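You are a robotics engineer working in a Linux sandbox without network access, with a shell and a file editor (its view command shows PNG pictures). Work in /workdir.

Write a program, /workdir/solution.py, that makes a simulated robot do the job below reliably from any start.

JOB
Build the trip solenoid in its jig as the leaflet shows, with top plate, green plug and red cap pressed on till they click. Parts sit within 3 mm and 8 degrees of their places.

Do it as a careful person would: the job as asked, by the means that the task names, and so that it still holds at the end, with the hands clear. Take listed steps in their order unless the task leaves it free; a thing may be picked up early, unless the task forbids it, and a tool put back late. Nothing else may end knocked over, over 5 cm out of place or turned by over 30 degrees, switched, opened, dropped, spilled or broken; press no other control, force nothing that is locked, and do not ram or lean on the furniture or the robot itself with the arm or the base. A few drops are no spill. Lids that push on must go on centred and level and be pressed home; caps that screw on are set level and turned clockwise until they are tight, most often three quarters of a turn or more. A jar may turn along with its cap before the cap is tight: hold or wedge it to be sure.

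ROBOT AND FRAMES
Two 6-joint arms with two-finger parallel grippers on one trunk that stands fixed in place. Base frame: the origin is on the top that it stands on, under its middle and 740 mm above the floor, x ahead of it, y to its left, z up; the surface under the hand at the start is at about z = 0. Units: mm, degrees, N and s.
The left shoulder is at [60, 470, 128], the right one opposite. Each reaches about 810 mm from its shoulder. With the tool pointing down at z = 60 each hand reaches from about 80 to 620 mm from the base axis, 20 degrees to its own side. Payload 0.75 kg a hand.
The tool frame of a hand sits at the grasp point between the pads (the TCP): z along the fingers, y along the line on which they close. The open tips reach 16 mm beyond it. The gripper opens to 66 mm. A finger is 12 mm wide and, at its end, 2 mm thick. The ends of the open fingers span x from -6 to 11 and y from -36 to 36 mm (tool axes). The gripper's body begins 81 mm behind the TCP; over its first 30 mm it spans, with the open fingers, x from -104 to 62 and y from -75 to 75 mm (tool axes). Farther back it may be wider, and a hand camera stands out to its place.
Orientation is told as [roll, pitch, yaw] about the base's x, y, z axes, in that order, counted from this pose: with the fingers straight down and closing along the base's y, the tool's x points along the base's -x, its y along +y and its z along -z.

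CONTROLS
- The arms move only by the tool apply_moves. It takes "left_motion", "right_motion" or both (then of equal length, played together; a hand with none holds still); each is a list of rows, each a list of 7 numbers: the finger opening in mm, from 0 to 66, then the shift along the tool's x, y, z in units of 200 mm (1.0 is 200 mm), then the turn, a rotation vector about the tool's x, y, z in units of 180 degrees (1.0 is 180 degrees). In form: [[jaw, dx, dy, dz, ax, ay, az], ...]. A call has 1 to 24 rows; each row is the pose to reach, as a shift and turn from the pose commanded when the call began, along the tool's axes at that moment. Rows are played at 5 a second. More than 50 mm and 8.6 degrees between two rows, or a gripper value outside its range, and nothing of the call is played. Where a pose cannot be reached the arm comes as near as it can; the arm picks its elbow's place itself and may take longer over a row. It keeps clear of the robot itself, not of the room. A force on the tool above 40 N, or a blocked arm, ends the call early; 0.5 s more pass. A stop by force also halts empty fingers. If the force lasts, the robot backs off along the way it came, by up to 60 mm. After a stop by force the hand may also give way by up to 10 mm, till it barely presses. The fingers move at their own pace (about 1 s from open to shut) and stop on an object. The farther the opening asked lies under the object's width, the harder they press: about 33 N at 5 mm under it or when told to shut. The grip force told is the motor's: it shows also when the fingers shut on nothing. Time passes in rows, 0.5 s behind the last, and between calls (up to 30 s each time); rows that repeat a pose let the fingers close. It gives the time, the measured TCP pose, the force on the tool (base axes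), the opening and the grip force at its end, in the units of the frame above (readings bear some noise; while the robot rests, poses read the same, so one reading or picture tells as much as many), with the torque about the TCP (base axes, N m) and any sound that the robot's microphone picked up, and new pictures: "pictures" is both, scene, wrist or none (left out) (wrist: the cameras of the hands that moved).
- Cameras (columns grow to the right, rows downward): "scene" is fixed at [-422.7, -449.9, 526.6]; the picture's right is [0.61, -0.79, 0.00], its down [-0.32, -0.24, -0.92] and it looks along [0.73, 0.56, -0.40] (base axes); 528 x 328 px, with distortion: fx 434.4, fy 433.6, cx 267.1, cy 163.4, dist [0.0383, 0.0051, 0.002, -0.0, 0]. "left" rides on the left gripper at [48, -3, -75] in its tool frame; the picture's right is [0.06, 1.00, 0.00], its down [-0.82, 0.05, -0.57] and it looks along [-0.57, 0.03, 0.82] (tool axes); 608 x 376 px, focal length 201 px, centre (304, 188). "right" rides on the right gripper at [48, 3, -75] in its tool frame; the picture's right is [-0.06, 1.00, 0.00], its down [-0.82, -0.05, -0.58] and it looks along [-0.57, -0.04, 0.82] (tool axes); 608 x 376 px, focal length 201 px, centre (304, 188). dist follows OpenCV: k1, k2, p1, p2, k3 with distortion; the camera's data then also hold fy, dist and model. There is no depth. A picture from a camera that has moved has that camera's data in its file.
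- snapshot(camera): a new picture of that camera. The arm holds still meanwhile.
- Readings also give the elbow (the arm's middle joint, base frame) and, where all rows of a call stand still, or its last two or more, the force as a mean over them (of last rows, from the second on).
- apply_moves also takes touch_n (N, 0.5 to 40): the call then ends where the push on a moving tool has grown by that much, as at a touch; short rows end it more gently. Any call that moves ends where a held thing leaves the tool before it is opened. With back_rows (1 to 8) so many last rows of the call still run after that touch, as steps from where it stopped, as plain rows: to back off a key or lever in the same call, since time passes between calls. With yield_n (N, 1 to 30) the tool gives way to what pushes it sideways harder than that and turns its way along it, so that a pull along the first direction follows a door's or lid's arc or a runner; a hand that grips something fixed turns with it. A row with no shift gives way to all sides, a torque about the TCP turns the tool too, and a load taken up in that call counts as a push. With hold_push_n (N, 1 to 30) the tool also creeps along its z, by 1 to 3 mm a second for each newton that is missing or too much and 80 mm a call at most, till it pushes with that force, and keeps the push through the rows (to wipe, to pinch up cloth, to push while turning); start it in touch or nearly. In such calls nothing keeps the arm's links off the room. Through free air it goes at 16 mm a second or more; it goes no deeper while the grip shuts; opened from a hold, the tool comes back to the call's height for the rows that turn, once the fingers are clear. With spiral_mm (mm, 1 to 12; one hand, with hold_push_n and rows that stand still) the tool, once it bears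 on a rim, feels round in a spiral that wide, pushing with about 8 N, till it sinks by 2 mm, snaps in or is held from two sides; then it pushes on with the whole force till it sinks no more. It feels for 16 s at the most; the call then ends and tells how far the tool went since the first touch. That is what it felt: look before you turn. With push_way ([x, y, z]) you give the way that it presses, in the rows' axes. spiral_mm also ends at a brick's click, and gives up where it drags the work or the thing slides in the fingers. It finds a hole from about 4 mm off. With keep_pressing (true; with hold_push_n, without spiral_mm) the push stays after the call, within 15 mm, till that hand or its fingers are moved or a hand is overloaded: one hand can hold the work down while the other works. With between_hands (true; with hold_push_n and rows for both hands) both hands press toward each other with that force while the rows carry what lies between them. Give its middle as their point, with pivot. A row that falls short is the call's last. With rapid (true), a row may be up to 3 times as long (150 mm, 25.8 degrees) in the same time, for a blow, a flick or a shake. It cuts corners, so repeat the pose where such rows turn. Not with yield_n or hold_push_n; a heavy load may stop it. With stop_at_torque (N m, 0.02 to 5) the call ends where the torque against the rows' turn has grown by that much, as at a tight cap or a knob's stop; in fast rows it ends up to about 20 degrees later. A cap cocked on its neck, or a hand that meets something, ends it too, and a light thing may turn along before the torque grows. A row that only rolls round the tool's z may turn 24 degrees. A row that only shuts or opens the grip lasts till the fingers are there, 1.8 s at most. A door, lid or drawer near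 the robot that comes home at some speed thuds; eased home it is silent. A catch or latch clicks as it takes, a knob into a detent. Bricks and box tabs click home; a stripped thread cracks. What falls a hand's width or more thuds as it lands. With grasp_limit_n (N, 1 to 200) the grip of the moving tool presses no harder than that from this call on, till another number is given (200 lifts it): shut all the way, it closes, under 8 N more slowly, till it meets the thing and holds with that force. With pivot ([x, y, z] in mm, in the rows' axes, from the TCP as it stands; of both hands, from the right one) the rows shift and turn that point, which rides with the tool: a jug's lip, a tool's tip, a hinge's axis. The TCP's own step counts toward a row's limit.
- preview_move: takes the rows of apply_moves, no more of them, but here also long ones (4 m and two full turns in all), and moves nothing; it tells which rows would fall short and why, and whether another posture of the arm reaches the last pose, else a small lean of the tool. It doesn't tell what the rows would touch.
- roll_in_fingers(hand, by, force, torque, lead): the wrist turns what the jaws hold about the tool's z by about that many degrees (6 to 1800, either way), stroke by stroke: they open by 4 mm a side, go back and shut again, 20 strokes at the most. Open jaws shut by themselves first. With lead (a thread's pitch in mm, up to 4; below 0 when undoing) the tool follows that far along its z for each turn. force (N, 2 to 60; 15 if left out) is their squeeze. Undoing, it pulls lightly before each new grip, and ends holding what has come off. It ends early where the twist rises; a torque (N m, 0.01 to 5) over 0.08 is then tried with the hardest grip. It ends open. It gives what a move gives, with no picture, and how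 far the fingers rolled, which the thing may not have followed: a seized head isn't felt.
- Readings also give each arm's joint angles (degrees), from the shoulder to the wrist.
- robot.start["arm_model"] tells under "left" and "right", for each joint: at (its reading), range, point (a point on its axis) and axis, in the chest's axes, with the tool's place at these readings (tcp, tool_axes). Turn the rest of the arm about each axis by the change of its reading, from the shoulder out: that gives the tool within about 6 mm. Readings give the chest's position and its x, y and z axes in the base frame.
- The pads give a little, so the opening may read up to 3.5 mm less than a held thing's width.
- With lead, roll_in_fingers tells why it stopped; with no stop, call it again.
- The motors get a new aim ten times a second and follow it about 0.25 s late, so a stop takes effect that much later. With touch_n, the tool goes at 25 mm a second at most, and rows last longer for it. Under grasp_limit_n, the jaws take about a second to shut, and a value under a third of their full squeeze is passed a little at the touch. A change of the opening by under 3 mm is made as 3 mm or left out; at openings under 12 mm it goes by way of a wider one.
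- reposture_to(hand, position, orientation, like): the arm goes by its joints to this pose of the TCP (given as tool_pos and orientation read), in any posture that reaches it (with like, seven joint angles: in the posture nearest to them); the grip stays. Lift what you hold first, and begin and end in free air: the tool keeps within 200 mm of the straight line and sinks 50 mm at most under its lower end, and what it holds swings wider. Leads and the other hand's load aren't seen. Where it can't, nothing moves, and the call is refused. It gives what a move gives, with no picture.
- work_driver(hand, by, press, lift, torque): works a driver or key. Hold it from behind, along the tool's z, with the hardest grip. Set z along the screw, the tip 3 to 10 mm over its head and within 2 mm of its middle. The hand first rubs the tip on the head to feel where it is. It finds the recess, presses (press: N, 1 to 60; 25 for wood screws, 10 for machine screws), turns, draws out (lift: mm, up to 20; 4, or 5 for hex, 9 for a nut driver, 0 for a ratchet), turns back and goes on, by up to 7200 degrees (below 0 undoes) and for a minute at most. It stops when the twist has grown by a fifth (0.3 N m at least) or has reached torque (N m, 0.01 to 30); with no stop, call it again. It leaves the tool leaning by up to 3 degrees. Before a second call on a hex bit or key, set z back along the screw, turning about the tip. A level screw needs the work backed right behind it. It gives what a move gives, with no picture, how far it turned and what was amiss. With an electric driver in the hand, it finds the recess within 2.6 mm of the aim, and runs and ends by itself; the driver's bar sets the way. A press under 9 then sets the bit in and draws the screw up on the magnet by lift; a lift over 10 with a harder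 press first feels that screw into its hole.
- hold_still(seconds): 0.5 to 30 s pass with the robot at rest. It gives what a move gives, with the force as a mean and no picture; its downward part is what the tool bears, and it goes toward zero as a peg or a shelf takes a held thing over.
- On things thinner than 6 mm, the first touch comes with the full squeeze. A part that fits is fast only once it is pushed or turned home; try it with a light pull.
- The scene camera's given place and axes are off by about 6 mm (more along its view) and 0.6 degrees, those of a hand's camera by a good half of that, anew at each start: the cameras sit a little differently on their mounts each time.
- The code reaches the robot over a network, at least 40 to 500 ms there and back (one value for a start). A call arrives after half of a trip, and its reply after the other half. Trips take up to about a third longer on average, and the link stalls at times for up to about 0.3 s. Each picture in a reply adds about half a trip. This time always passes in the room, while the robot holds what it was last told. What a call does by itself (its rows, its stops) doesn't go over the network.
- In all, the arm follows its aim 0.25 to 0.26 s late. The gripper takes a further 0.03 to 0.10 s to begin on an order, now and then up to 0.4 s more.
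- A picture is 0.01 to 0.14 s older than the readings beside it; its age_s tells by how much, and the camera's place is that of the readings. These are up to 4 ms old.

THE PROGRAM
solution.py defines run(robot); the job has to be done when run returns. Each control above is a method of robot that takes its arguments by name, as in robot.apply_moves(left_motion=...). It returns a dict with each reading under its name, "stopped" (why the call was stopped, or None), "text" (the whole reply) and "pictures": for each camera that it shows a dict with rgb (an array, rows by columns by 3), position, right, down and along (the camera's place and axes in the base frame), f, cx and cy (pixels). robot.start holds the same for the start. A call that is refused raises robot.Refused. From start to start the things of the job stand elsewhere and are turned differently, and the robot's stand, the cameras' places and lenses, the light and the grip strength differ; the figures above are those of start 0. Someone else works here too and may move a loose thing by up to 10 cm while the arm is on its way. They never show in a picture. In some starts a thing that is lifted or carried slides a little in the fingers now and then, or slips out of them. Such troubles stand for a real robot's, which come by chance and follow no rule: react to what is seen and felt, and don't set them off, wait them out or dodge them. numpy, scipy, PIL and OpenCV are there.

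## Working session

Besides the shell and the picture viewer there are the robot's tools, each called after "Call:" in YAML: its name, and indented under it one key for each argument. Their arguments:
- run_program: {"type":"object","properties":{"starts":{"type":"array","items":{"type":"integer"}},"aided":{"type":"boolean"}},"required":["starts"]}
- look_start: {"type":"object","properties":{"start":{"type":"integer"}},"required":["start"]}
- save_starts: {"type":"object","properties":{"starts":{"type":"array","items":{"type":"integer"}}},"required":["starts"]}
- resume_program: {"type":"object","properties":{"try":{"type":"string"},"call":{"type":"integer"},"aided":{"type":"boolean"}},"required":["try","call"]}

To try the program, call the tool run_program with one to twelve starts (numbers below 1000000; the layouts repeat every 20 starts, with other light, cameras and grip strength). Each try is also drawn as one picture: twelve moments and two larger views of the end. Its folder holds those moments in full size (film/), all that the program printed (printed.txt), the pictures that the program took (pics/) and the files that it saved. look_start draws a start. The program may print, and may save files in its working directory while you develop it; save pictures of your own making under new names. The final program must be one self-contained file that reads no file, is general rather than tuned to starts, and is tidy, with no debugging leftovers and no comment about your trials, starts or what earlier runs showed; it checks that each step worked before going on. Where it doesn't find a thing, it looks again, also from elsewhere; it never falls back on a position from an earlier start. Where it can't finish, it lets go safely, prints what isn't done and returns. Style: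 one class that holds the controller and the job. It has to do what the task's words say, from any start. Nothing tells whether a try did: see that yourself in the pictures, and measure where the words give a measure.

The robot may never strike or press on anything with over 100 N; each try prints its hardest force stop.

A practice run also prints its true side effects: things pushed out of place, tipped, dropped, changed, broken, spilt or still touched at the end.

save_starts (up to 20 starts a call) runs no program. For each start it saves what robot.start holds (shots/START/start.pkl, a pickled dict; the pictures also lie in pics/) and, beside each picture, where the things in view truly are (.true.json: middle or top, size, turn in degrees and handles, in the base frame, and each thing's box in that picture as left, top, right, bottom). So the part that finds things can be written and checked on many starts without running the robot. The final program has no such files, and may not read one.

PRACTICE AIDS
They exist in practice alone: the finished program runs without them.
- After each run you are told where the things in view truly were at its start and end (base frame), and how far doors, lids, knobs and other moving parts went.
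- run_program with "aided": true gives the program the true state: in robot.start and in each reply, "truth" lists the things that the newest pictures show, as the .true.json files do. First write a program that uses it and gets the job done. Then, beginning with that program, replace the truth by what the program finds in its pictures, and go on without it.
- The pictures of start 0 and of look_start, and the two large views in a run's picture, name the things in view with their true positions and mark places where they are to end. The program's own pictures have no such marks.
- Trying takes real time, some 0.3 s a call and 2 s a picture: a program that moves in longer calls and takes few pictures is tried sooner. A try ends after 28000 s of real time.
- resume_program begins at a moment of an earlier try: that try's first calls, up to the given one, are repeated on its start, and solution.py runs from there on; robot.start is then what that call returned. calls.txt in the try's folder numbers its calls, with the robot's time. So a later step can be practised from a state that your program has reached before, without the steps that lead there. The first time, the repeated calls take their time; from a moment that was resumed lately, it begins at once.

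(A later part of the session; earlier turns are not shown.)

```bash
cd /workdir && cat src/e_find.py src/f_motion.py src/g_plan.py
```

```text
    # ---------------------------------------------------------------------- finding things

    def find_jig(self, arm, shots):
        """Finds the jig by its orange plate and calibrates this arm on it."""
        tries = [(pixels, place, shot) for shot in shots
                 for place, area, pixels in self.blobs(self.view(shot), [ORANGE], 8, 31) if area > 2000]
        guesses = []
        for _, place, shot in tries:
            guess = pose(place * (1, 1, 0))
            score, shift, shown = self.likeness(self.view(shot), placed(JIG, guess), 48)
            guesses.append((score, pose(shift) @ guess, shot))
        for _, guess, first in sorted(guesses, key=lambda item: -item[0])[:4]:
            if self.sight_jig(first, guess=guess, slack=5) is not None:
                break
        else:
            return False
        self.jig = guess if self.jig is None else self.jig
        self.calibrate_joints()
        for shot in sorted(shots, key=lambda other: abs(other.q - first.q).sum())[1:]:
            if self.likeness(self.view(shot), placed(JIG, self.jig), 18)[0] > 0.5:
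                if self.sight_jig(shot, slack=2) is not None:
                    self.calibrate_joints()
        return True

    def find_leaflet(self, shots):
        """Finds the leaflet's foot as the oblong where the mat is never seen."""
        cells = grid(300, 600, 0, 4) + 500 * X
        seen = np.array([self.labels_at(view, self.project(view, cells)) for view in map(self.view, shots)])
        free = np.where((seen == MAT).any(0), 1, np.where((seen == PALE).any(0), -1, 0))
        free = free.reshape(151, 301).astype("f4")
        best = (0.0, None)
        for yaw in range(-36, 37, 2):
            x, y, _ = carry(pose(turn=-yaw * Z), grid(200, 260, 0, 4)).T
            inner = (x > 0) & (x < 70) & (abs(y) < 210)
            outer = (x > -24) & (x < 70) & (abs(y) < 250) & ~inner
            kernel = outer / outer.sum() - inner / inner.sum()
            scores = cv2.filter2D(free, -1, kernel.reshape(101, 131), borderType=cv2.BORDER_CONSTANT)
            if scores.max() > best[0]:
                best = (scores.max(), pose(cells[scores.argmax()], yaw * Z))
        self.leaflet = best[1] if best[0] > 1 else None
        return best[0]

    def fixtures(self):
        shape = POLE + sum((drum(125, (0, 110), DARK, x=arm.shoulder[0], y=arm.shoulder[1]) for arm in self.arms), [])
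        if self.jig is not None:
            shape = shape + placed(solids(self.assembly()), self.jig)
        return shape if self.leaflet is None else shape + placed(LEAFLET, self.leaflet)

    def scenery(self, but=None):
        """All that is known to stand on the table."""
        return sum((placed(solids(PARTS[name].shape), where) for name, where in self.loose.items() if name != but),
                   self.fixtures())

    @staticmethod
    def resting(part, down, step=15):
        """The poses at the origin in which a part rests with this direction of its own down."""
        turn = swing(down, -Z)
        turn[2, 3] = -carry(turn, corners_of(part.shape))[:, 2].min()
        span = 360 if abs(down[2]) < 1 else 360 / part.turns if part.turns else 1
        return [pose(turn=yaw * Z) @ turn for yaw in np.arange(0, span, step)]

    def guesses(self, part, view, place, rests):
        """The ways in which a part may rest so as to show its patch at this place, the likeliest first."""
        eye, found = view.camera[:3, 3], []
        for start in (start for down in rests for start in self.resting(part, down)):
            mark = carry(start, part.key[1])
            guess = pose(eye + (place - eye) * (mark[2] - eye[2]) / (place[2] - eye[2]) - mark) @ start
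            score, shift, _ = self.likeness(view, placed(solids(part.shape), guess), 0.4 * np.sqrt(part.key[2][1]))
            found.append((score, pose(shift) @ guess))
        return sorted(found, key=lambda item: -item[0])

    def patches(self, part, view):
        """The places of the patches that have the colour and size of this part's."""
        colours, key, (least, most) = part.key
        return [place for place, area, _ in self.blobs(view, colours, min(key[2], 20), 3)
                if least < area < most and distance(view.blockers, place[None]) > 3]

    def candidates(self, part, shots, rests, blockers=()):
        """Where the part may lie, as (score, pose), the likeliest first."""
        blockers = [*self.scenery(but=part.name), *blockers]
        views = [self.view(shot, blockers) for shot in shots]
        seeds = [(place, view) for view in views for place in self.patches(part, view)]
        found, tried = [], []
        for place, view in sorted(seeds, key=lambda seed: norm(seed[0] - seed[1].camera[:3, 3])):
            if sum(norm(place - other) < 20 for other in tried) < 2:
                tried.append(place)
                score, guess = self.guesses(part, view, place, rests)[0]
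                shape = placed(solids(part.shape), guess)
                feet = np.array([(*item.corners.mean(0)[:2], 4) for item in shape])
                if score > 0.35 and distance(blockers, feet) > 4:
                    scores, _, shown = zip(*(self.likeness(other, shape, 12) for other in views))
                    found.append((np.dot(scores, shown) / (sum(shown) + 30), guess))
        return sorted(found, key=lambda item: -item[0])

    def track(self, part, shot, guess, slack, level=None):
        """Fits a loose part near where it is thought to be, with a score from its colours and edges.

        Level is the height at which it is known to rest, if that is not the guess's.
        """
        view = self.view(shot, self.scenery(but=part.name))
        score, shift, _ = self.likeness(view, placed(solids(part.shape), guess), slack)
        guess = pose(shift * (slack > 2)) @ guess
        middle = carry(guess, corners_of(part.shape).mean(0))
        plain = part.turns == 0 and abs(guess[2, 2]) > 0.99
        turns = [0] if plain else np.linspace(-1.2, 1.2, 9) * slack
        _, start = self.search([view], part.shape, [nudged(guess, np.r_[ORIGIN, turn * Z], middle) for turn in turns],
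                               grid(1, 1, 0, 1 / 6) * min(slack, 3))
        prior = start if level is None else pose((level - start[2, 3]) * Z) @ start
        found = self.fit([view], part.shape, start, (4, 4, 0.6, 0.15, 0.15, 0.01 if plain else 4), middle, prior)
        found.score = self.likeness(view, placed(solids(part.shape), found.pose), 0.5)[0] * found.support
        return found

    def screws_show(self, view, where):
        """Whether the plug's screws are seen where this pose has them, as spots that are not green."""
        points = [1.5 * circle(24) + (0, y, 22.3) for y in (-5, 5)] + [4 * circle(24) + 11 * Z]
        pixels = self.project(view, carry(where, points)).astype("f4")
        green = np.log(cv2.remap(self.tones(view.shot), pixels, None, cv2.INTER_LINEAR) + 0.02) @ (-0.5, 1, -0.5)
        return (angle(view.camera[:3, 3] - carry(where, 22 * Z), where[:3, 2]) < 74
                and green[:2].mean(1).max() < 0.6 * np.percentile(green[2], 70))

    def examine(self, part, where):
        """Tells from close looks across its corner how a part lies near this pose; None if it does not.

        The plug is looked at from the far side too if its screws do not show.
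        """
        behind = None
        for _ in range(2):
            middle = carry(where, corners_of(part.shape).mean(0))
            level = where[:2, abs(where[2, :3]).argmin()]
            yaws = np.degrees(np.arctan2(level[1], level[0])) + np.arange(45, 360, 90)
            if behind is not None:
                yaws = [max(yaws, key=lambda yaw: carry(pose(turn=yaw * Z), X) @ -behind)]
            view = self.view(self.peer(middle, yaws, -20, 55), self.scenery(but=part.name))
            places = [place for place in self.patches(part, view) if norm((place - middle)[:2]) < 45]
            fits = [self.track(part, view.shot, guess, 7) for place in places
                    for _, guess in self.guesses(part, view, place, part.rests)[:12]]
            best = max(fits, key=lambda found: found.score, default=None)
            if best is None or best.score < 0.3:
                return None if behind is None else where
            where = pose(-carry(best.pose, corners_of(part.shape))[:, 2].min() * Z) @ best.pose
            if part.name != "plug":
                break
            for turn in (0, 90, 180, 270):
                if self.screws_show(view, best.pose @ pose(11 * Z, turn * X) @ pose(-11 * Z)):
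                    return where @ pose(11 * Z, turn * X) @ pose(-11 * Z)
            behind = middle - view.camera[:3, 3]
        return where

    def find_in_jig(self, part, shot, heights):
        """The part's pose in the jig's frame if it stands at one of these heights over its seat, else None."""
        jig = self.sight_seat(shot, placed(part.shape, self.jig @ part.seat), self.jig)
        if jig is None:
            return None
        view = self.view(shot, placed(self.assembly(but=part.name), jig))
        guesses = [jig @ pose((height - part.seat[2, 3]) * Z) @ part.seat for height in heights]
        best = max((self.fit([view], part.shape, guess, (0.5, 0.5, 0.2, 0.7, 0.7, 1.5), guess[:3, 3], None, (2, 2, 1.5, 1.5))
                    for guess in guesses), key=lambda found: found.support)
        return inv(jig) @ best.pose if best.support > 0.35 else None

    def lookouts(self, near):
        """Sets of pictures: round a point, then of the whole table."""
        if near is not None:
            yield [self.peer(near * (1, 1, 0), yaws, 0, 190) for yaws in ((-70, -40, -130), (70, 40, 130))]
        for height in (220, 290):
            yield [shot for arm in self.arms for shot in self.sweep(arm, height)]

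    def seek(self, part):
        """Finds a part whose place, or the way it lies, is not sure."""
        last = self.lost.get(part.name)
        if last is not None and norm(last[:2, 3] - self.jig[:2, 3]) < 45:
            shot = self.peer((self.jig @ part.seat)[:3, 3], (0, -30, 30), 0, 90)
            where = self.find_in_jig(part, shot, [part.seat[2, 3] + 1.5 * part.clicks, *part.gates])
            if where is not None and not part.clicks and norm(where[:3, 3] - part.seat[:3, 3]) < 2.5:
                self.seated[part.name] = part.seat
            elif where is not None:
                self.loose[part.name] = self.jig @ where
            if where is not None:
                return
        found = None if last is None or last[2, 3] > 30 else self.examine(part, last)
        lookouts = self.lookouts(None if last is None else last[:3, 3])
        while found is None:
            shots = next(lookouts, None)
            if shots is None:
                raise Unfinished(f"the {part.name} is not found")
            looks = (self.examine(part, guess) for _, guess in self.candidates(part, shots, part.rests)[:3])
            found = next((look for look in looks if look is not None), None)
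        self.loose[part.name] = found

    def notice(self, shot, place, blockers=()):
        """Makes sure that no other part has been put near a place where the hand is to go down."""
        for name, where in self.loose.items():
            for score, found in self.candidates(PARTS[name], [shot], [-where[2, :3].round()], blockers)[:1]:
                if score > 0.6 and norm(found[:2, 3] - place[:2]) < 80 and norm(found[:2, 3] - where[:2, 3]) > 30:
                    self.loose[name] = found
                    raise Setback(f"the {name} has been moved")

    # ------------------------------------------------------------- moving among the things

    def relief(self, but=None, extra=()):
        """Height maps of all that stands on the table, widened by a small, a middling and a large margin."""
        heights = np.zeros(MAP_SIZE, "f4")
        for item in solids([*self.scenery(but), *extra]):
            cells = self.cells(item.corners)
            box = tuple(slice(low, high + 1) for low, high in zip(cells.min(1), cells.max(1)))
            x, y = (axis - origin for axis, origin in zip(np.ogrid[box], MAP_ORIGIN))
            a, b, c, d = item.planes.T[..., None, None] + 1e-9
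            levels, upper = -(a * x + b * y + d) / c, c.ravel() > 0
            top = levels[upper].min(0)
            heights[box] = np.maximum(heights[box], top * (top > levels[~upper].max(0)))
        return Record(**{name: cv2.dilate(heights, np.ones((2 * margin + 1,) * 2))
                         for name, margin in (("tight", 2), ("fair", 7), ("wide", 15))})

    @staticmethod
    def cells(points):
        return np.clip(points[..., :2].round() + MAP_ORIGIN, 0, MAP_SIZE - 1).astype(int).T

    def headroom(self, heights, points):
        return (points[:, 2] - heights[tuple(self.cells(points))]).min()

    def raised(self, arm, tool, rise):
        """The tool higher up, and drawn toward the middle of the arm's reach as far as needed."""
        inward = (arm.shoulder - tool[:3, 3]) * (1, 1, 0)
        inward *= np.sign(norm(inward) - 350) / norm(inward)
        choices = (pose(max(rise, 0) * Z + pull * inward) @ tool for pull in range(0, 160, 10))
        return next((choice for choice in choices if self.joints(arm, choice) is not None), tool)

    def travel(self, arm, goal, picture=False):
        """Takes the tool up, across and down to a pose, with the other arm out of the way."""
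        self.make_room(arm)
        arm.parked = False
        return self.drive(arm, self.route(arm, goal), picture)

    def make_room(self, arm):
        for other in self.arms:
            if other is not arm and not other.parked:
                self.park(other)

    def park(self, arm):
        self.drive(arm, self.route(arm, hand_pose((230, 400 * arm.side, 230))))
        arm.parked = True

    def route(self, arm, goal):
        heights = self.relief().wide
        points = np.vstack([HAND_POINTS, finger_points(max(arm.jaw, arm.width))])
        if arm.held:
            points = np.vstack([points, carry(arm.held.pose, corners_of(arm.held.part.shape))])
        if self.joints(arm, goal) is None:
            raise Setback(f"the {arm.name} arm cannot reach a pose")
        hub = hand_pose((230, 250 * arm.side, 150))
        for hubs, lowest in itertools.product(([], [hub]), (62, 92, 128, 170, 220)):
            stops = [self.raised(arm, tool, lowest - carry(tool, points)[:, 2].min())
                     for tool in (self.tool(arm), *hubs, goal)]
            legs, q = [], arm.q
            for stop in stops + [goal]:
                leg = self.straight(arm, q, stop) or [q]
                legs.append(leg if abs(leg[-1] - q).max() > 0.01 else [])
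                q = leg[-1]
            if all(self.headroom(heights, carry(self.tool(arm, q), points)) > 12 for leg in legs[1:-1] for q in leg):
                return sum(legs, []) or [q]
        raise Setback(f"the {arm.name} arm finds no clear way")

    def steer(self, arm, goal, point, level=False):
        """Joint readings that bring a point on the tool to its place in a goal pose close by.

        This is left to the wrist, whose joints run the most freely, and the height to the shoulder.
        """
        used, weights = [3, 4, 5] if level else [1, 3, 4, 5], np.array([1, 1, not level, 0.05, 0.05, 0.7])
        q = arm.q.copy()
        q[used] += np.linalg.lstsq(self.jacobian(arm, point)[:, used] * weights[:, None],
                                   gap(self.tool(arm), goal, point) * weights, rcond=0.02)[0]
        return q

    def settle(self, arm, goal, point, tolerance):
        """Brings a point that rides with the tool to its place in the goal pose."""
        for turn in range(5):
            error = gap(self.tool(arm), goal, point)
            if turn < 2 and (norm(error[:2]) > 4 or abs(error[2]) > 5 or norm(error[3:5]) > 1.4):
                self.slide(arm, goal)
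            elif norm(error[:2]) > tolerance or abs(error[2]) > 1.5 or abs(error[5]) > 0.6:
                self.drive(arm, [self.steer(arm, goal, point, level=abs(error[2]) < 1.5)])
            else:
                break

    def lean(self, arm, rest, point, force):
        """Pushes down this hard at a point that rides with the tool and is blocked at these joint readings."""
        lead = np.degrees(self.jacobian(arm, point)[2]) / 1000 * -force / STIFFNESS
        aim = rest + arm.sag + lead + np.clip(lead, -arm.friction, arm.friction)
        self.play(arm, [*np.linspace(arm.aim, aim, 4)[1:], aim, aim])

    def relax(self, arm):
        """Takes all push off the tool, without moving it."""
        self.play(arm, np.linspace(arm.aim, arm.q + arm.sag, 5)[1:])

    def look(self, arm):
        return self.shot(arm, self.ask(self.robot.snapshot, camera=arm.name))

    # ---------------------------------------------------------------------------- planning

    def strain(self, arm, tool, rise=0.0):
        """How awkward a tool pose is for the arm, also this much higher up; inf out of reach."""
        cost = 0.0
        for height in {0.0, rise}:
            q = self.joints(arm, pose(height * Z) @ tool)
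            if q is None:
                return np.inf
            slack = np.minimum(q - JOINT_RANGE[0], JOINT_RANGE[1] - q) / (20, 15, 16, 30, 25, 25)
            cost = max(cost, 4 * (np.maximum(1 - slack, 0) ** 2).sum() + (q[5] / 200) ** 2 + (q[3] / 120) ** 2)
        return cost

    def crowding(self, relief, tool, jaw, target):
        """How cramped a tool pose is, and how badly its camera sees the target; inf where it collides."""
        tips, hand = carry(tool, finger_points(jaw)), carry(tool, HAND_POINTS)
        if self.headroom(relief.tight, tips) < 0 or self.headroom(relief.fair, hand) < 7:
            return np.inf
        sight = np.linspace(target, carry(tool, (48, 0, -75)), 30)
        near = (tips[:, 2] < relief.fair[tuple(self.cells(tips))]).sum()
        return (np.sqrt(near) / 2 + 0.5 * (self.headroom(relief.wide, tips) < 0)
                + 1.0 * (self.headroom(relief.wide, hand) < 7) + 1.5 * (self.headroom(relief.tight, sight) < 0))

    def options(self, part, where, relief, grips, play, rise):
        """For each arm and grip that can hold the part at this pose: the cost, and the pose to go by."""
        found = {}
        for turn in np.arange(0, 360, 360 / (part.turns or 24)):
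            twin = where @ pose(turn=turn * Z)
            for index, grip in enumerate(grips):
                tool = twin @ grip.tool
                if tool[2, 2] < -0.58 and abs(tool[2, 1]) < 0.12:
                    crowding = self.crowding(relief, tool, grip.width + play, carry(twin, 6 * Z)) + 1 + tool[2, 2]
                    for number, arm in enumerate(self.arms * (crowding < np.inf).item()):
                        cost = crowding + self.strain(arm, tool, rise)
                        if cost < found.get((number, index), (np.inf,))[0]:
                            found[number, index] = (cost, twin)
        return found

    def free_spots(self, relief):
        """Places on the bare mat where a part can be set down on its way."""
        room = cv2.distanceTransform((relief.tight <= 0).astype("u1"), cv2.DIST_L2, 3)
        spots = []
        for anchor in ((190, 0), (290, 0), (240, 100), (240, -100), (290, 240), (290, -240)):
            places = grid(90, 90, 0, 10) + (*anchor, 0)
            free = room[tuple(self.cells(places))]
            best = (np.minimum(free, 70) - 0.3 * norm(places[:, :2] - anchor, axis=1)).argmax()
            if free[best] > 40:
                spots.append(places[best])
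        return spots

    def relief_ahead(self, part):
        """The relief as it will be when this part's turn has come."""
        earlier = itertools.takewhile(lambda other: other is not part, PARTS.values())
        return self.relief(part.name, sum((placed(other.shape, self.jig @ other.seat) for other in earlier), []))

    def plan(self, part, early=False):
        """The next move for a loose part: into its seat, or to where the next move is easier."""
        relief, grips = self.relief_ahead(part), part.seating + part.moving
        taking = self.options(part, self.loose[part.name], self.relief(part.name) if early else relief, grips, 14, 40)
        seating = self.options(part, self.jig @ part.seat, relief, part.seating, 8, part.hover + 4 - part.seat[2, 3])
        ends = [(key, cost, twin, True) for key, (cost, twin) in seating.items()]

        def cheapest(options, ends):
            return min(((options[key][0] + cost, key, twin, seats) for key, cost, twin, seats in ends if key in options),
                       key=lambda choice: choice[0], default=(np.inf,))

        if early or cheapest(taking, ends)[0] > 5:
            rests = [-Z] if angle(self.loose[part.name][:3, 2], Z) < 30 else [-Z, X]
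            stages = [self.options(part, pose(spot) @ rest, relief, grips, 14, 40) for spot in self.free_spots(relief)
                      for down in rests for rest in self.resting(part, down, 30)]
            aside = {}
            for stage in stages * 3:
                further = cheapest(stage, ends + list(aside.values()))[0] + 5
                for key, (cost, twin) in stage.items():
                    if cost + further < aside.get(key, (key, np.inf))[1]:
                        aside[key] = (key, cost + further, twin, False)
            ends = ends * (not early) + list(aside.values())
        cost, *choice = cheapest(taking, ends)
        if not choice:
            raise Setback(f"no way is found to take the {part.name} where it lies")
        key, goal, seats = choice
        return Record(arm=self.arms[key[0]], grip=grips[key[1]], start=taking[key][1], goal=goal, seats=seats, cost=cost)

    def peer(self, target, yaws, pitch, standoff):
        """Takes a picture of a point, from one of these sides if that is handy."""
        relief, choices = self.relief(), []
        sides = [(0, yaw) for yaw in yaws] + [(5 if turn % 90 == 0 else 8, yaws[0] + turn) for turn in range(30, 360, 30)]
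        for (extra, yaw), tilt, back in itertools.product(sides, (0, 12, 25), (0, 40, 90)):
            tool = hand_pose(target, yaw, pitch + tilt) @ pose((0.55 * (standoff + back), 0, -standoff - back))
            extra += tilt / 8 + back / 25 + self.crowding(relief, pose(-15 * Z) @ tool, OPEN, target + 9 * Z)
            choices += [(extra + self.strain(arm, tool, 20) + arm.parked, arm, tool) for arm in self.arms if not arm.held]
        cost, arm, tool = min(choices, key=lambda choice: choice[0])
        if cost == np.inf:
            raise Setback("no place is found to look from")
        arm.jaw = OPEN
        return self.travel(arm, tool, picture=True)
```

```bash
cd /workdir && cat src/h_handle.py src/i_job.py dev/tail.py dev/body1.py dev/ed.py dev/tr.sh
```

```text
    # ---------------------------------------------------------------------- handling parts

    def pick(self, part, move):
        """Takes a loose part with the planned grip and lifts it."""
        arm, grip, where = move.arm, move.grip, move.start
        arm.jaw = min(OPEN, grip.width + 14)
        tips, top = carry(where @ grip.tool, 16 * Z)[2], carry(where, corners_of(part.shape))[:, 2].max()
        shot = self.travel(arm, self.raised(arm, where @ grip.tool, max(top + 18, 62) - tips), picture=True)
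        self.notice(shot, where[:3, 3])
        for slack, rise in ((12, top + 6 - tips), (4, 0), (1, None)):
            found = self.track(part, shot, where, slack, move.start[2, 3])
            if found.score < 0.2:
                raise Setback(f"the {part.name} is not where it was")
            where = found.pose
            if part.name == "plug" and move.seats and slack == 4 and not self.screws_show(self.view(shot), where):
                raise Setback("the plug's screws are not up")
            if rise is not None:
                shot = self.slide(arm, self.raised(arm, where @ grip.tool, rise), picture=True)
        self.settle(arm, where @ grip.tool, PADS, 0.7)
        held = inv(self.tool(arm)) @ where
        held = pose(-carry(held @ grip.tool, PADS)[1] * Y) @ held
        arm.held = Record(part=part, pose=held, taken=held, width=grip.width, origin=move.start)
        del self.loose[part.name]
        self.check_hold(arm, self.grip(arm, max(grip.width - 9, 0), picture=True))
        arm.held.taken = arm.held.pose
        self.check_hold(arm, self.slide(arm, self.raised(arm, self.tool(arm), 35), picture=True))

    @staticmethod
    def holds(arm):
        return arm.held is not None and -4.8 < arm.width - arm.held.width < 2.5

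    def check_hold(self, arm, shot):
        """Measures anew how the part lies between the fingers, in which it may have slid down."""
        held, tool = arm.held, self.tool(arm)
        if not self.holds(arm):
            raise Setback(f"the {held.part.name} is not in the hand")
        view, shape = self.view(shot, placed(self.scenery(), inv(tool)), np.eye(4)), held.part.shape
        found = self.fit([view], shape, held.pose, (0.7, 0.3, 0.15, 0.1, 0.1, 1), PADS, held.taken)
        drops = np.outer(np.arange(-2, 18, 0.5), -tool[2, :3] * (1, 0, 1))
        guesses = [nudged(held.pose, np.r_[ORIGIN, turn * Z], PADS) for turn in (0, -3, 3, -6, 6)[:1 + 4 * (held.part.turns > 0)]]
        start = self.search([view], shape, guesses, drops)[1]
        slid = self.fit([view], shape, start, (0.4, 0.3, 0.7, 0.1, 0.3, 1), PADS)
        self.dbg = (found, slid, start)
        if slid.support > found.support + 0.08:
            found, held.taken = slid, slid.pose
        held.pose = found.pose

    def foot(self, arm):
        return carry(self.tool(arm), arm.held.pose[:3, 3])

    def descend(self, arm, goal):
        """Lowers the held part by a few millimetres, chiefly by the shoulder; tells how far it stays above the goal."""
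        path = np.linspace(arm.q, self.steer(arm, goal @ inv(arm.held.pose), arm.held.pose[:3, 3]), 7)
        self.drive(arm, path[1:], free=False)
        return self.foot(arm)[2] - goal[2, 3]

    def touch_down(self, arm, goal):
        """Lowers the held part toward a pose until it rests on something there."""
        if not any(self.descend(arm, pose(-depth * Z) @ goal) > 4.5 for depth in (4.5, 7.5, 10.5, 13.5)):
            raise Setback(f"the {arm.held.part.name} meets no ground")

    def disown(self, arm):
        """Notes where the part was when it left the hand."""
        self.lost[arm.held.part.name], arm.held = self.tool(arm) @ arm.held.pose, None

    def let_go(self, arm, play):
        """Opens the fingers a little and draws them up."""
        self.relax(arm)
        self.grip(arm, min(OPEN, arm.held.width + play))
        self.disown(arm)
        return self.slide(arm, self.raised(arm, self.tool(arm), 40), picture=True, free=False)

    def set_down(self, arm, goal):
        part, held = arm.held.part, arm.held
        shot = self.travel(arm, self.raised(arm, goal @ inv(held.pose), 55), picture=True)
        self.check_hold(arm, shot)
        self.notice(shot, goal[:3, 3], placed(part.shape, self.tool(arm) @ held.pose))
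        self.slide(arm, pose(12 * Z) @ goal @ inv(held.pose))
        self.settle(arm, pose(5 * Z) @ goal @ inv(held.pose), held.pose[:3, 3], 2)
        self.touch_down(arm, goal)
        where = pose((self.foot(arm) - goal[:3, 3]) * (1, 1, 0)) @ goal
        if self.track(part, self.let_go(arm, 14), where, 6).score < 0.2:
            raise Setback(f"the {part.name} did not stay where it was put")
        self.loose[part.name] = where

    # --------------------------------------------------------------------------- inserting

    def sight_seat(self, shot, blockers, guess):
        """The jig's pose as told by the yoke, which has some play on its base; None if it is not seen well."""
        jig = self.sight_jig(shot, blockers, guess)
        if jig is None:
            return None
        view, spread = self.view(shot, blockers + placed(BASE, jig)), (0.5, 0.5, 0.02, 0.01, 0.01, 0.5)
        return self.fit([view], self.assembly(YOKE), jig, spread, jig[:3, 3], reaches=(2, 1.5, 1.5)).pose

    def aim(self, arm, shot, seat):
        """Measures the held part and its seat in one picture; tells whether the seat was seen."""
        self.check_hold(arm, shot)
        jig = self.sight_seat(shot, placed(arm.held.part.shape, self.tool(arm) @ arm.held.pose), seat.jig)
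        seat.jig = seat.jig if jig is None else jig
        return jig is not None

    @staticmethod
    def above(seat, height, offset=ORIGIN):
        """The pose of a part on the way to its seat, with its foot at this height in the jig."""
        return seat.jig @ pose(offset + (height - seat.pose[2, 3]) * Z) @ seat.pose

    def height(self, arm, seat):
        """How high the held part's foot is in the jig. A part that has clicked is home."""
        return seat.pose[2, 3] if self.clicked else carry(inv(seat.jig), self.foot(arm))[2]

    def poise(self, arm, goal, tolerance):
        self.settle(arm, goal @ inv(arm.held.pose), arm.held.pose[:3, 3], tolerance)

    def back_off(self, arm, goal):
        """Draws the held part up from what it rests on, then brings it to a pose."""
        rise = goal[2, 3] - self.foot(arm)[2]
        if rise > 1.5:
            self.drive(arm, [self.steer(arm, pose(rise * Z) @ self.tool(arm), arm.held.pose[:3, 3])], free=False)
        self.poise(arm, goal, 0.6)

    def feel(self, arm, seat, gate):
        """Rests the held part on the rim beside its opening, to learn how far it is from the camera."""
        held, aside = arm.held, carry(inv(seat.jig), self.tool(arm)[:3, 1] + seat.jig[:3, 3]) * (5.5, 5.5, 0)
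        self.poise(arm, self.above(seat, gate + 5, aside), 1)
        self.touch_down(arm, self.above(seat, gate, aside))
        error = self.height(arm, seat) - gate
        if abs(error) > 5:
            raise Setback(f"the {held.part.name} is not held as it seems")
        sight = carry(held.pose, corners_of(held.part.shape).mean(0)) - arm.mount[:3, 3]
        shift = pose(sight * error / -(self.tool(arm)[2, :3] @ sight))
        held.pose, held.taken = shift @ held.pose, shift @ held.taken
        self.back_off(arm, self.above(seat, gate + 3.5))

    def thread(self, arm, seat, gate):
        """Dabs the held part round an opening at this height until it goes in."""
        if self.height(arm, seat) < gate - 2.3:
            return
        for count, offset in enumerate(PECKS):
            over = gate + 3
            self.back_off(arm, self.above(seat, over, offset))
            if count % 3 == 0:
                self.aim(arm, self.look(arm), seat)
                self.poise(arm, self.above(seat, over, offset), 0.6)
            for depth in (5, 8):
                self.descend(arm, self.above(seat, gate - depth, offset))
                if self.height(arm, seat) < gate - 2.3:
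                    return
                if self.height(arm, seat) > gate - 0.8:
                    break
        raise Setback(f"the {arm.held.part.name} does not go in")

    def feed(self, arm, seat, goal):
        """Lowers the held part to this height in short steps, and frees it where it catches."""
        for _ in range(16):
            height = self.height(arm, seat)
            if height < goal + 3.5:
                return
            step = max(goal, height - 9)
            self.slide(arm, self.above(seat, step) @ inv(arm.held.pose), 3, free=False)
            if self.height(arm, seat) > step + 3.5 and self.descend(arm, self.above(seat, step - 2)) > 5:
                self.thread(arm, seat, self.height(arm, seat))
        raise Setback(f"the {arm.held.part.name} sticks on its way")

    def press(self, arm):
        """Pushes the held part down, harder and harder, until it clicks."""
        rest, forces = arm.q, iter(range(10, 38, 3))
        while not self.clicked:
            force = next(forces, None)
            if force is None:
                raise Setback(f"the {arm.held.part.name} does not click")
            self.lean(arm, rest, arm.held.pose[:3, 3], force)

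    def insert(self, arm, goal):
        part, seat = arm.held.part, Record(jig=self.jig, pose=inv(self.jig) @ goal)
        floor = part.seat[2, 3]
        if not self.aim(arm, self.travel(arm, self.above(seat, part.hover) @ inv(arm.held.pose), picture=True), seat):
            raise Setback("the jig is not seen well")
        if part.felt:
            self.feel(arm, seat, part.gates[0])
        else:
            self.poise(arm, self.above(seat, part.gates[0] + 4), 1.5)
        for gate in part.gates:
            self.feed(arm, seat, gate + 3)
            self.thread(arm, seat, gate)
        self.feed(arm, seat, floor + 1)
        if not self.clicked:
            self.touch_down(arm, self.above(seat, floor))
        if self.height(arm, seat) > floor + 2.5 + 2 * part.clicks:
            raise Setback(f"the {part.name} does not go home")
        if part.clicks:
            self.press(arm)
            self.seated[part.name] = part.seat
        shot = self.let_go(arm, 8)
        if not part.clicks:
            if self.find_in_jig(part, shot, [floor]) is None:
                raise Setback(f"the {part.name} is not seen in its seat")
            self.seated[part.name] = part.seat


    # ----------------------------------------------------------------------------- the job

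    def sweep(self, arm, height):
        """Pictures of this arm's half of the table."""
        self.make_room(arm)
        self.park(arm)
        arm.jaw = OPEN
        shots = [self.slide(arm, hand_pose((230, arm.side * y, height), arm.side * yaw, pitch), 35, picture=True)
                 for y, pitch, yaw in ((360, 25, 0), (360, 0, 0), (360, -25, 0), (130, -25, 0), (130, 0, 0),
                                       (130, 25, 0), (130, 0, -60), (200, -20, -90))]
        arm.parked = False
        return shots

    def survey(self):
        for arm in self.arms:
            self.slide(arm, hand_pose((230, self.tool(arm)[1, 3], 240)), 35)
            self.park(arm)
        shots = []
        for arm in self.arms:
            own = self.sweep(arm, 220)
            self.calibrate_mount(arm, own[:3])
            if not self.find_jig(arm, own) and not self.find_jig(arm, self.sweep(arm, 290)):
                raise Unfinished("the jig is not found")
            shots += own
        self.find_leaflet(shots)
        for name in ("coil", "plate", "plug", "cap", "core", "plunger", "spring"):
            for _, where in self.candidates(PARTS[name], shots, PARTS[name].rests[:1])[:1]:
                self.loose[name] = where

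    def recover(self, part):
        """After a setback: puts back what is still held, lifts the hand, and doubts the part's place."""
        for arm in (arm for arm in self.arms if not arm.parked):
            self.relax(arm)
            if arm.held and self.clicked:
                self.seated[part.name] = part.seat
                self.let_go(arm, 8)
            self.grip(arm, arm.jaw)
            if arm.held and not self.holds(arm):
                self.disown(arm)
            self.slide(arm, self.raised(arm, self.tool(arm), 30), 5, free=False)
            if arm.held:
                self.set_down(arm, arm.held.origin)
        if part.name in self.loose:
            self.lost[part.name] = self.loose.pop(part.name)

    def attempt(self, part):
        """One move of a part toward its seat."""
        if part.name not in self.loose:
            self.seek(part)
        if part.name not in self.seated:
            move = self.plan(part)
            self.pick(part, move)
            self.clicked = False
            (self.insert if move.seats else self.set_down)(move.arm, move.goal)

    def install(self, part):
        troubled = self.clicked = False
        if part.name in self.loose and self.loose[part.name][2, 2] < 0.9:
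            self.lost[part.name] = self.loose.pop(part.name)
        for _ in range(14):
            try:
                if troubled:
                    self.recover(part)
                troubled = False
                if part.name in self.seated:
                    return
                self.attempt(part)
            except Setback as trouble:
                print(f"{part.name}: {trouble}; trying again")
                troubled = True
        raise Unfinished(f"the {part.name} could not be put in")

    def build(self):
        try:
            if self.jig is None:
                self.survey()
            for part in PARTS.values():
                if part.name not in self.seated:
                    self.install(part)
        except (Unfinished, Setback) as trouble:
            print(f"Not done: {trouble}")
        for arm in self.arms:
            if not arm.parked:
                self.park(arm)

import pickle, time, os, sys, functools, traceback
np.set_printoptions(precision=2, suppress=True, linewidth=200)
class Rec:
    def __init__(s, robot):
        s.r = robot; s.start = robot.start; s.Refused = robot.Refused; s.n = 0; s.last = robot.start; s.truth = {}; s.text = []
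    def __getattr__(s, name):
        def call(**kw):
            res = getattr(s.r, name)(**kw); s.n += 1
            if 't' in res: s.last = res
            for t in res.get('truth', []): s.truth[t['name'].split()[-1]] = (s.n, t)
            odd = [l for l in res['text'].split('\n') if not l.startswith(('t:', 'left_', 'right_', 'chest', 'left joints', 'right joints', 'stops so far'))]
            if odd and name != 'snapshot': say('   TEXT', ' / '.join(odd)[:400])
            return res
        return call
J = None; DEPTH = [0]; LOG = []; OV = []
def say(*a):
    line = f"[{J.robot.n if J else 0}] " + ' ' * DEPTH[0] + ' '.join(str(x) for x in a); LOG.append(line)
    with open('trace.txt', 'a') as f: f.write(line + '\n')
def wrap(name, after=None, before=None):
    f = getattr(SolenoidBuilder, name)
    @functools.wraps(f)
    def g(self, *a, **k):
        ctx = before(self, *a, **k) if before else None
        DEPTH[0] += 1
        try: r = f(self, *a, **k)
        except Setback as e: DEPTH[0] -= 1; say(name, 'SETBACK', e); raise
        DEPTH[0] -= 1
        if after: after(self, r, ctx, *a, **k)
        return r
    setattr(SolenoidBuilder, name, g)
def overlay(j, view, shape, label, size=300):
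    P, uv, n = j.outline(view, shape)
    if not len(uv): return
    off, g = j.nearest_edges(j.smoothed(view.shot), uv, n, 1.5)
    u, v = (uv.max(0) + uv.min(0)) / 2; half = (uv.max(0) - uv.min(0)).max() * .62 + 8; sc = size / 2 / half
    M = np.array([[-sc, 0, (u + half) * sc], [0, -sc, (v + half) * sc]], float)
    im = cv2.warpAffine((255 * (view.shot.rgb / 255.) ** .75).astype('uint8'), M, (size, size), flags=cv2.INTER_CUBIC)
    for p, o, gg in zip(uv, off, g):
        a = M @ [*p, 1]; cv2.circle(im, (int(a[0] * 16), int(a[1] * 16)), 10, (0, 255, 0) if abs(o) < .7 and gg > .017 else (255, 0, 255), -1, cv2.LINE_AA, 4)
    for c, w in (((0, 0, 0), 3), ((255, 255, 0), 1)): cv2.putText(im, label, (3, 13), 0, .45, c, w, cv2.LINE_AA)
    os.makedirs('ov', exist_ok=True); OV.append(0); cv2.imwrite(f'ov/{j.robot.n:04d}_{len(OV):03d}_{label.split()[1]}.jpg', im[..., ::-1])
FITS = []
def nameof(shape): return next((p.name for p in PARTS.values() if p.shape is shape), 'jig')
def a_fit(j, r, c, views, shape, guess, *a, **k):
    j.lastfit = r
    if j.jig is None or not solids(shape): return
    caller = sys._getframe(2).f_code.co_name
    if caller != 'sight_seat' and sys._getframe(4).f_code.co_name not in ('examine', '<listcomp>'): overlay(j, views[-1], placed(shape, r.pose), f"{j.robot.n} {nameof(shape)} {caller} {r.support:.2f}")
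    FITS.append(dict(n=j.robot.n, caller=caller, name=nameof(shape), pose=r.pose, guess=guess, support=r.support, tool=j.tool(views[-1].shot.arm, views[-1].shot.q), q=views[-1].shot.q, width=views[-1].shot.width, arm=views[-1].shot.arm.name, mount=views[-1].shot.arm.mount))
def truth(j, name):
    n, t = j.robot.truth.get(name, (0, None))
    return f"truth@{n} {t['centre']} z{t['foot_top_z']} tilt{t['tilt']} yaw{t['yaw']}" if t else ''
def heldtxt(T): return f"{T[:3,3]} axis {np.degrees(T[:2,2])}"
def snapshot_state(j, tag):
    state = {k: v for k, v in j.__dict__.items() if k not in ('robot',)}
    pickle.dump(state, open(f'state_{j.robot.n}.pkl', 'wb')); say('STATE', tag, j.robot.n, 't', j.robot.last['t'])
wrap('fit', a_fit)
DATA = []
def keep(j, kind, shot, **k):
    a = shot.arm
    DATA.append(dict(kind=kind, n=shot.n, k=shot.k, arm=a.name, q=shot.q, width=shot.width, focal=shot.focal, centre=shot.centre, mount=a.mount, offsets=a.offsets, links=a.links, shoulder=a.shoulder,
                     jig=j.jig, leaflet=j.leaflet, loose=dict(j.loose), seated=dict(j.seated), truth={n: t for n, (m, t) in j.robot.truth.items() if m == shot.n}, **k))
SHOTS = []
def a_shot(j, r, c, *a, **k): r.n = j.robot.n; r.k = len(SHOTS); SHOTS.append(0)
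wrap('shot', a_shot)
def a_track(j, r, c, part, shot, guess, slack, level=None):
    if slack != 7:
        keep(j, 'track', shot, name=part.name, guess=guess, slack=slack, level=level, pose=r.pose, score=r.score)
        say('track', part.name, f"{r.pose[:3,3]} moved {gap(guess, r.pose)[[0,1,2,5]]} score {r.score:.2f} sup {r.support:.2f}/{r.count}", truth(j, part.name))
    else: EX.append((r.score, r.pose, shot))
EX = []
def a_examine(j, r, c, part, where):
    if EX:
        EX.sort(key=lambda e: -e[0]); keep(j, 'examine', EX[0][2], name=part.name, guess=where, pose=r)
        overlay(j, j.view(EX[0][2]), placed(part.shape, EX[0][1]), f"{j.robot.n} {part.name} examine {EX[0][0]:.2f}")
    say('EXAMINE', part.name, where[:3, 3], '->', None if r is None else f"{r[:3,3]} up {r[:3,2]}", [(round(float(s), 2), round(angle(p[:3, 2], EX[0][1][:3, 2]))) for s, p, _ in EX[:5]], truth(j, part.name)); EX.clear()
wrap('track', a_track); wrap('examine', a_examine)
def a_hold(j, r, c, arm, shot):
    keep(j, 'hold', shot, name=arm.held.part.name, guess=c, pose=arm.held.pose, taken=arm.held.taken)
    say('hold', f"w{arm.width}", heldtxt(arm.held.pose), 'd', gap(c, arm.held.pose)[[0, 1, 2, 4, 5]], f"sup {j.dbg[0].support:.2f}/{j.dbg[0].count} slid {j.dbg[1].support:.2f} {gap(c, j.dbg[1].pose)[[0, 2, 4, 5]]}", 'SLID' * (j.dbg[1].pose is arm.held.pose), truth(j, arm.held.part.name))
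wrap('check_hold', a_hold, lambda j, arm, shot: arm.held.pose)
wrap('sight_jig', lambda j, r, c, shot, *a, **k: j.jig is not None and setattr(j, 'sj', (r, f"sup {j.lastfit.support:.2f}/{j.lastfit.count}")))
wrap('sight_seat', lambda j, r, c, shot, *a, **k: say('jig', None if r is None else f"{gap(j.jig, r, 50 * Z)} yoke {gap(j.sj[0], r)[[0, 1, 5]]} {j.lastfit.support:.2f}", j.sj[1]))
def a_injig(j, r, c, part, shot, heights):
    keep(j, 'injig', shot, name=part.name, pose=r)
    say('INJIG', part.name, None if r is None else gap(part.seat, r), [round(float(f["support"]), 2) for f in FITS[-len(heights):]], truth(j, part.name))
wrap('find_in_jig', a_injig)
wrap('candidates', lambda j, r, c, part, shots, rests, *a: (len(shots) > 1 or (r and norm(r[0][1][:2, 3] - j.loose.get(part.name, r[0][1])[:2, 3]) > 30)) and say('cand', part.name, [(round(float(s), 2), *p[:2, 3].round().astype(int).tolist()) for s, p in r[:4]]))
wrap('settle', lambda j, r, c, arm, goal, point, tol: j.robot.n > c[1] and say('settle', c[0][:3], '->', gap(j.tool(arm), goal, point), j.robot.n - c[1], 'calls'), lambda j, arm, goal, point, tol: (gap(j.tool(arm), goal, point), j.robot.n))
wrap('descend', lambda j, r, c, arm, goal: say('descend', f"{c:.1f} to {goal[2,3]:.1f} short {r:.1f} xy", gap(goal, j.tool(arm) @ arm.held.pose)[[0, 1, 3, 4, 5]], 'F', arm.force), lambda j, arm, goal: j.foot(arm)[2])
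wrap('feel', lambda j, r, c, arm, seat, gate: say('FEEL', arm.held.part.name, gap(c, arm.held.pose)[:3]), lambda j, arm, *a: arm.held.pose)
wrap('thread', lambda j, r, c, arm, seat, gate: say('THREAD', arm.held.part.name, f"{gate:.0f} at {j.height(arm, seat):.1f} calls", j.robot.n - c), lambda j, arm, *a: j.robot.n)
wrap('feed', lambda j, r, c, arm, seat, goal: j.robot.n > c and say('feed', f"{goal:.0f} at {j.height(arm, seat):.1f} calls", j.robot.n - c, gap(j.above(seat, goal), j.tool(arm) @ arm.held.pose)[[0, 1, 3, 4, 5]], 'F', arm.force), lambda j, arm, *a: j.robot.n)
wrap('lean', lambda j, r, c, arm, rest, point, force: say('lean', force, 'moved', gap(c, j.tool(arm), point)[:3], 'F', arm.force, 'w', arm.width), lambda j, arm, *a: j.tool(arm))
wrap('travel', lambda j, r, c, arm, goal, *a, **k: say('travel', arm.name, goal[:3, 3], 'err', gap(j.tool(arm), goal)[:3]))
wrap('plan', lambda j, r, c, part, *a, **k: say('PLAN', part.name, r.arm.name, 'seats' if r.seats else r.goal[:3, 3], f"cost {r.cost:.1f} tilt {angle((r.start @ r.grip.tool)[:3,2], -Z):.0f}"))
wrap('let_go', lambda j, r, c, arm, *a, **k: say('let_go', c, truth(j, c)), lambda j, arm, *a, **k: arm.held.part.name)
wrap('install', None, lambda j, part: snapshot_state(j, part.name))
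wrap('screws_show', lambda j, r, *a: r and say('screws show')); wrap('attempt'); wrap('recover')
MOVES = []
wrap('play', lambda j, r, c, arm, aims, *a, **k: MOVES.append((j.robot.n, arm.name, c[0], c[1], np.array(aims), arm.q, arm.force, arm.sag, arm.friction, [f.name for f in traceback.extract_stack()[-12:] if f.name not in ('g', '<lambda>', '<genexpr>')])), lambda j, arm, *a, **k: (arm.q, arm.aim))
def run(robot):
    global J
    J = j = SolenoidBuilder(Rec(robot)); t0 = time.process_time()
    if RESUME:
        j.__dict__.update(pickle.load(open(f'/workdir/runs/{RESUME[0]}/state_{RESUME[1]}.pkl', 'rb'))); j.robot.n = RESUME[1]
    try: body(j)
    except Exception: say(traceback.format_exc()); print(traceback.format_exc()[-600:])
    pickle.dump((DATA, MOVES), open('data.pkl', 'wb'))
    print('calls', j.robot.n, 't', j.robot.last['t'], 'cpu', round(time.process_time() - t0), 'seated', list(j.seated))
def body(j):
    j.build()
import re
def sub(p,a,b,n=1):
    p='/workdir/src/'+p+'.py' if '/' not in p else p
    s=open(p).read(); assert a in s,(p,a); open(p,'w').write(s.replace(a,b) if n==0 else s.replace(a,b,n))
def put(name,text):
    """replace method `name` (with its decorator) in src by text"""
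    import glob
    for p in glob.glob('/workdir/src/*.py'):
        s=open(p).read()
        m=re.search(r'(    @staticmethod\n)?    def %s\(.*?(?=\n    @|\n    def |\n    # -|\n\ndef |\Z)'%name,s,re.S)
        if m:
            open(p,'w').write(s[:m.start()]+(text.strip('\n')+'\n' if text else '')+s[m.end()+(0 if text else 1):]); return
    raise KeyError(name)
#!/bin/bash
# tr.sh RUN FROM TO [pattern] [exclude]
awk -v a=$2 -v b=$3 '{n=substr($1,2)+0} n>=a && n<=b' /workdir/runs/$1/trace.txt | grep -E "${4:-.}" | grep -vE "${5:-settle|travel|jig \[|stops so far: [0-9]+, the hardest at [0-9]+ N$}" | sed -E 's/np.float64\(([^)]*)\)/\1/g; s/ +/ /g; s/\.0([],])/\1/g; s/\[ /[/g' | cut -c1-${W:-170}
```

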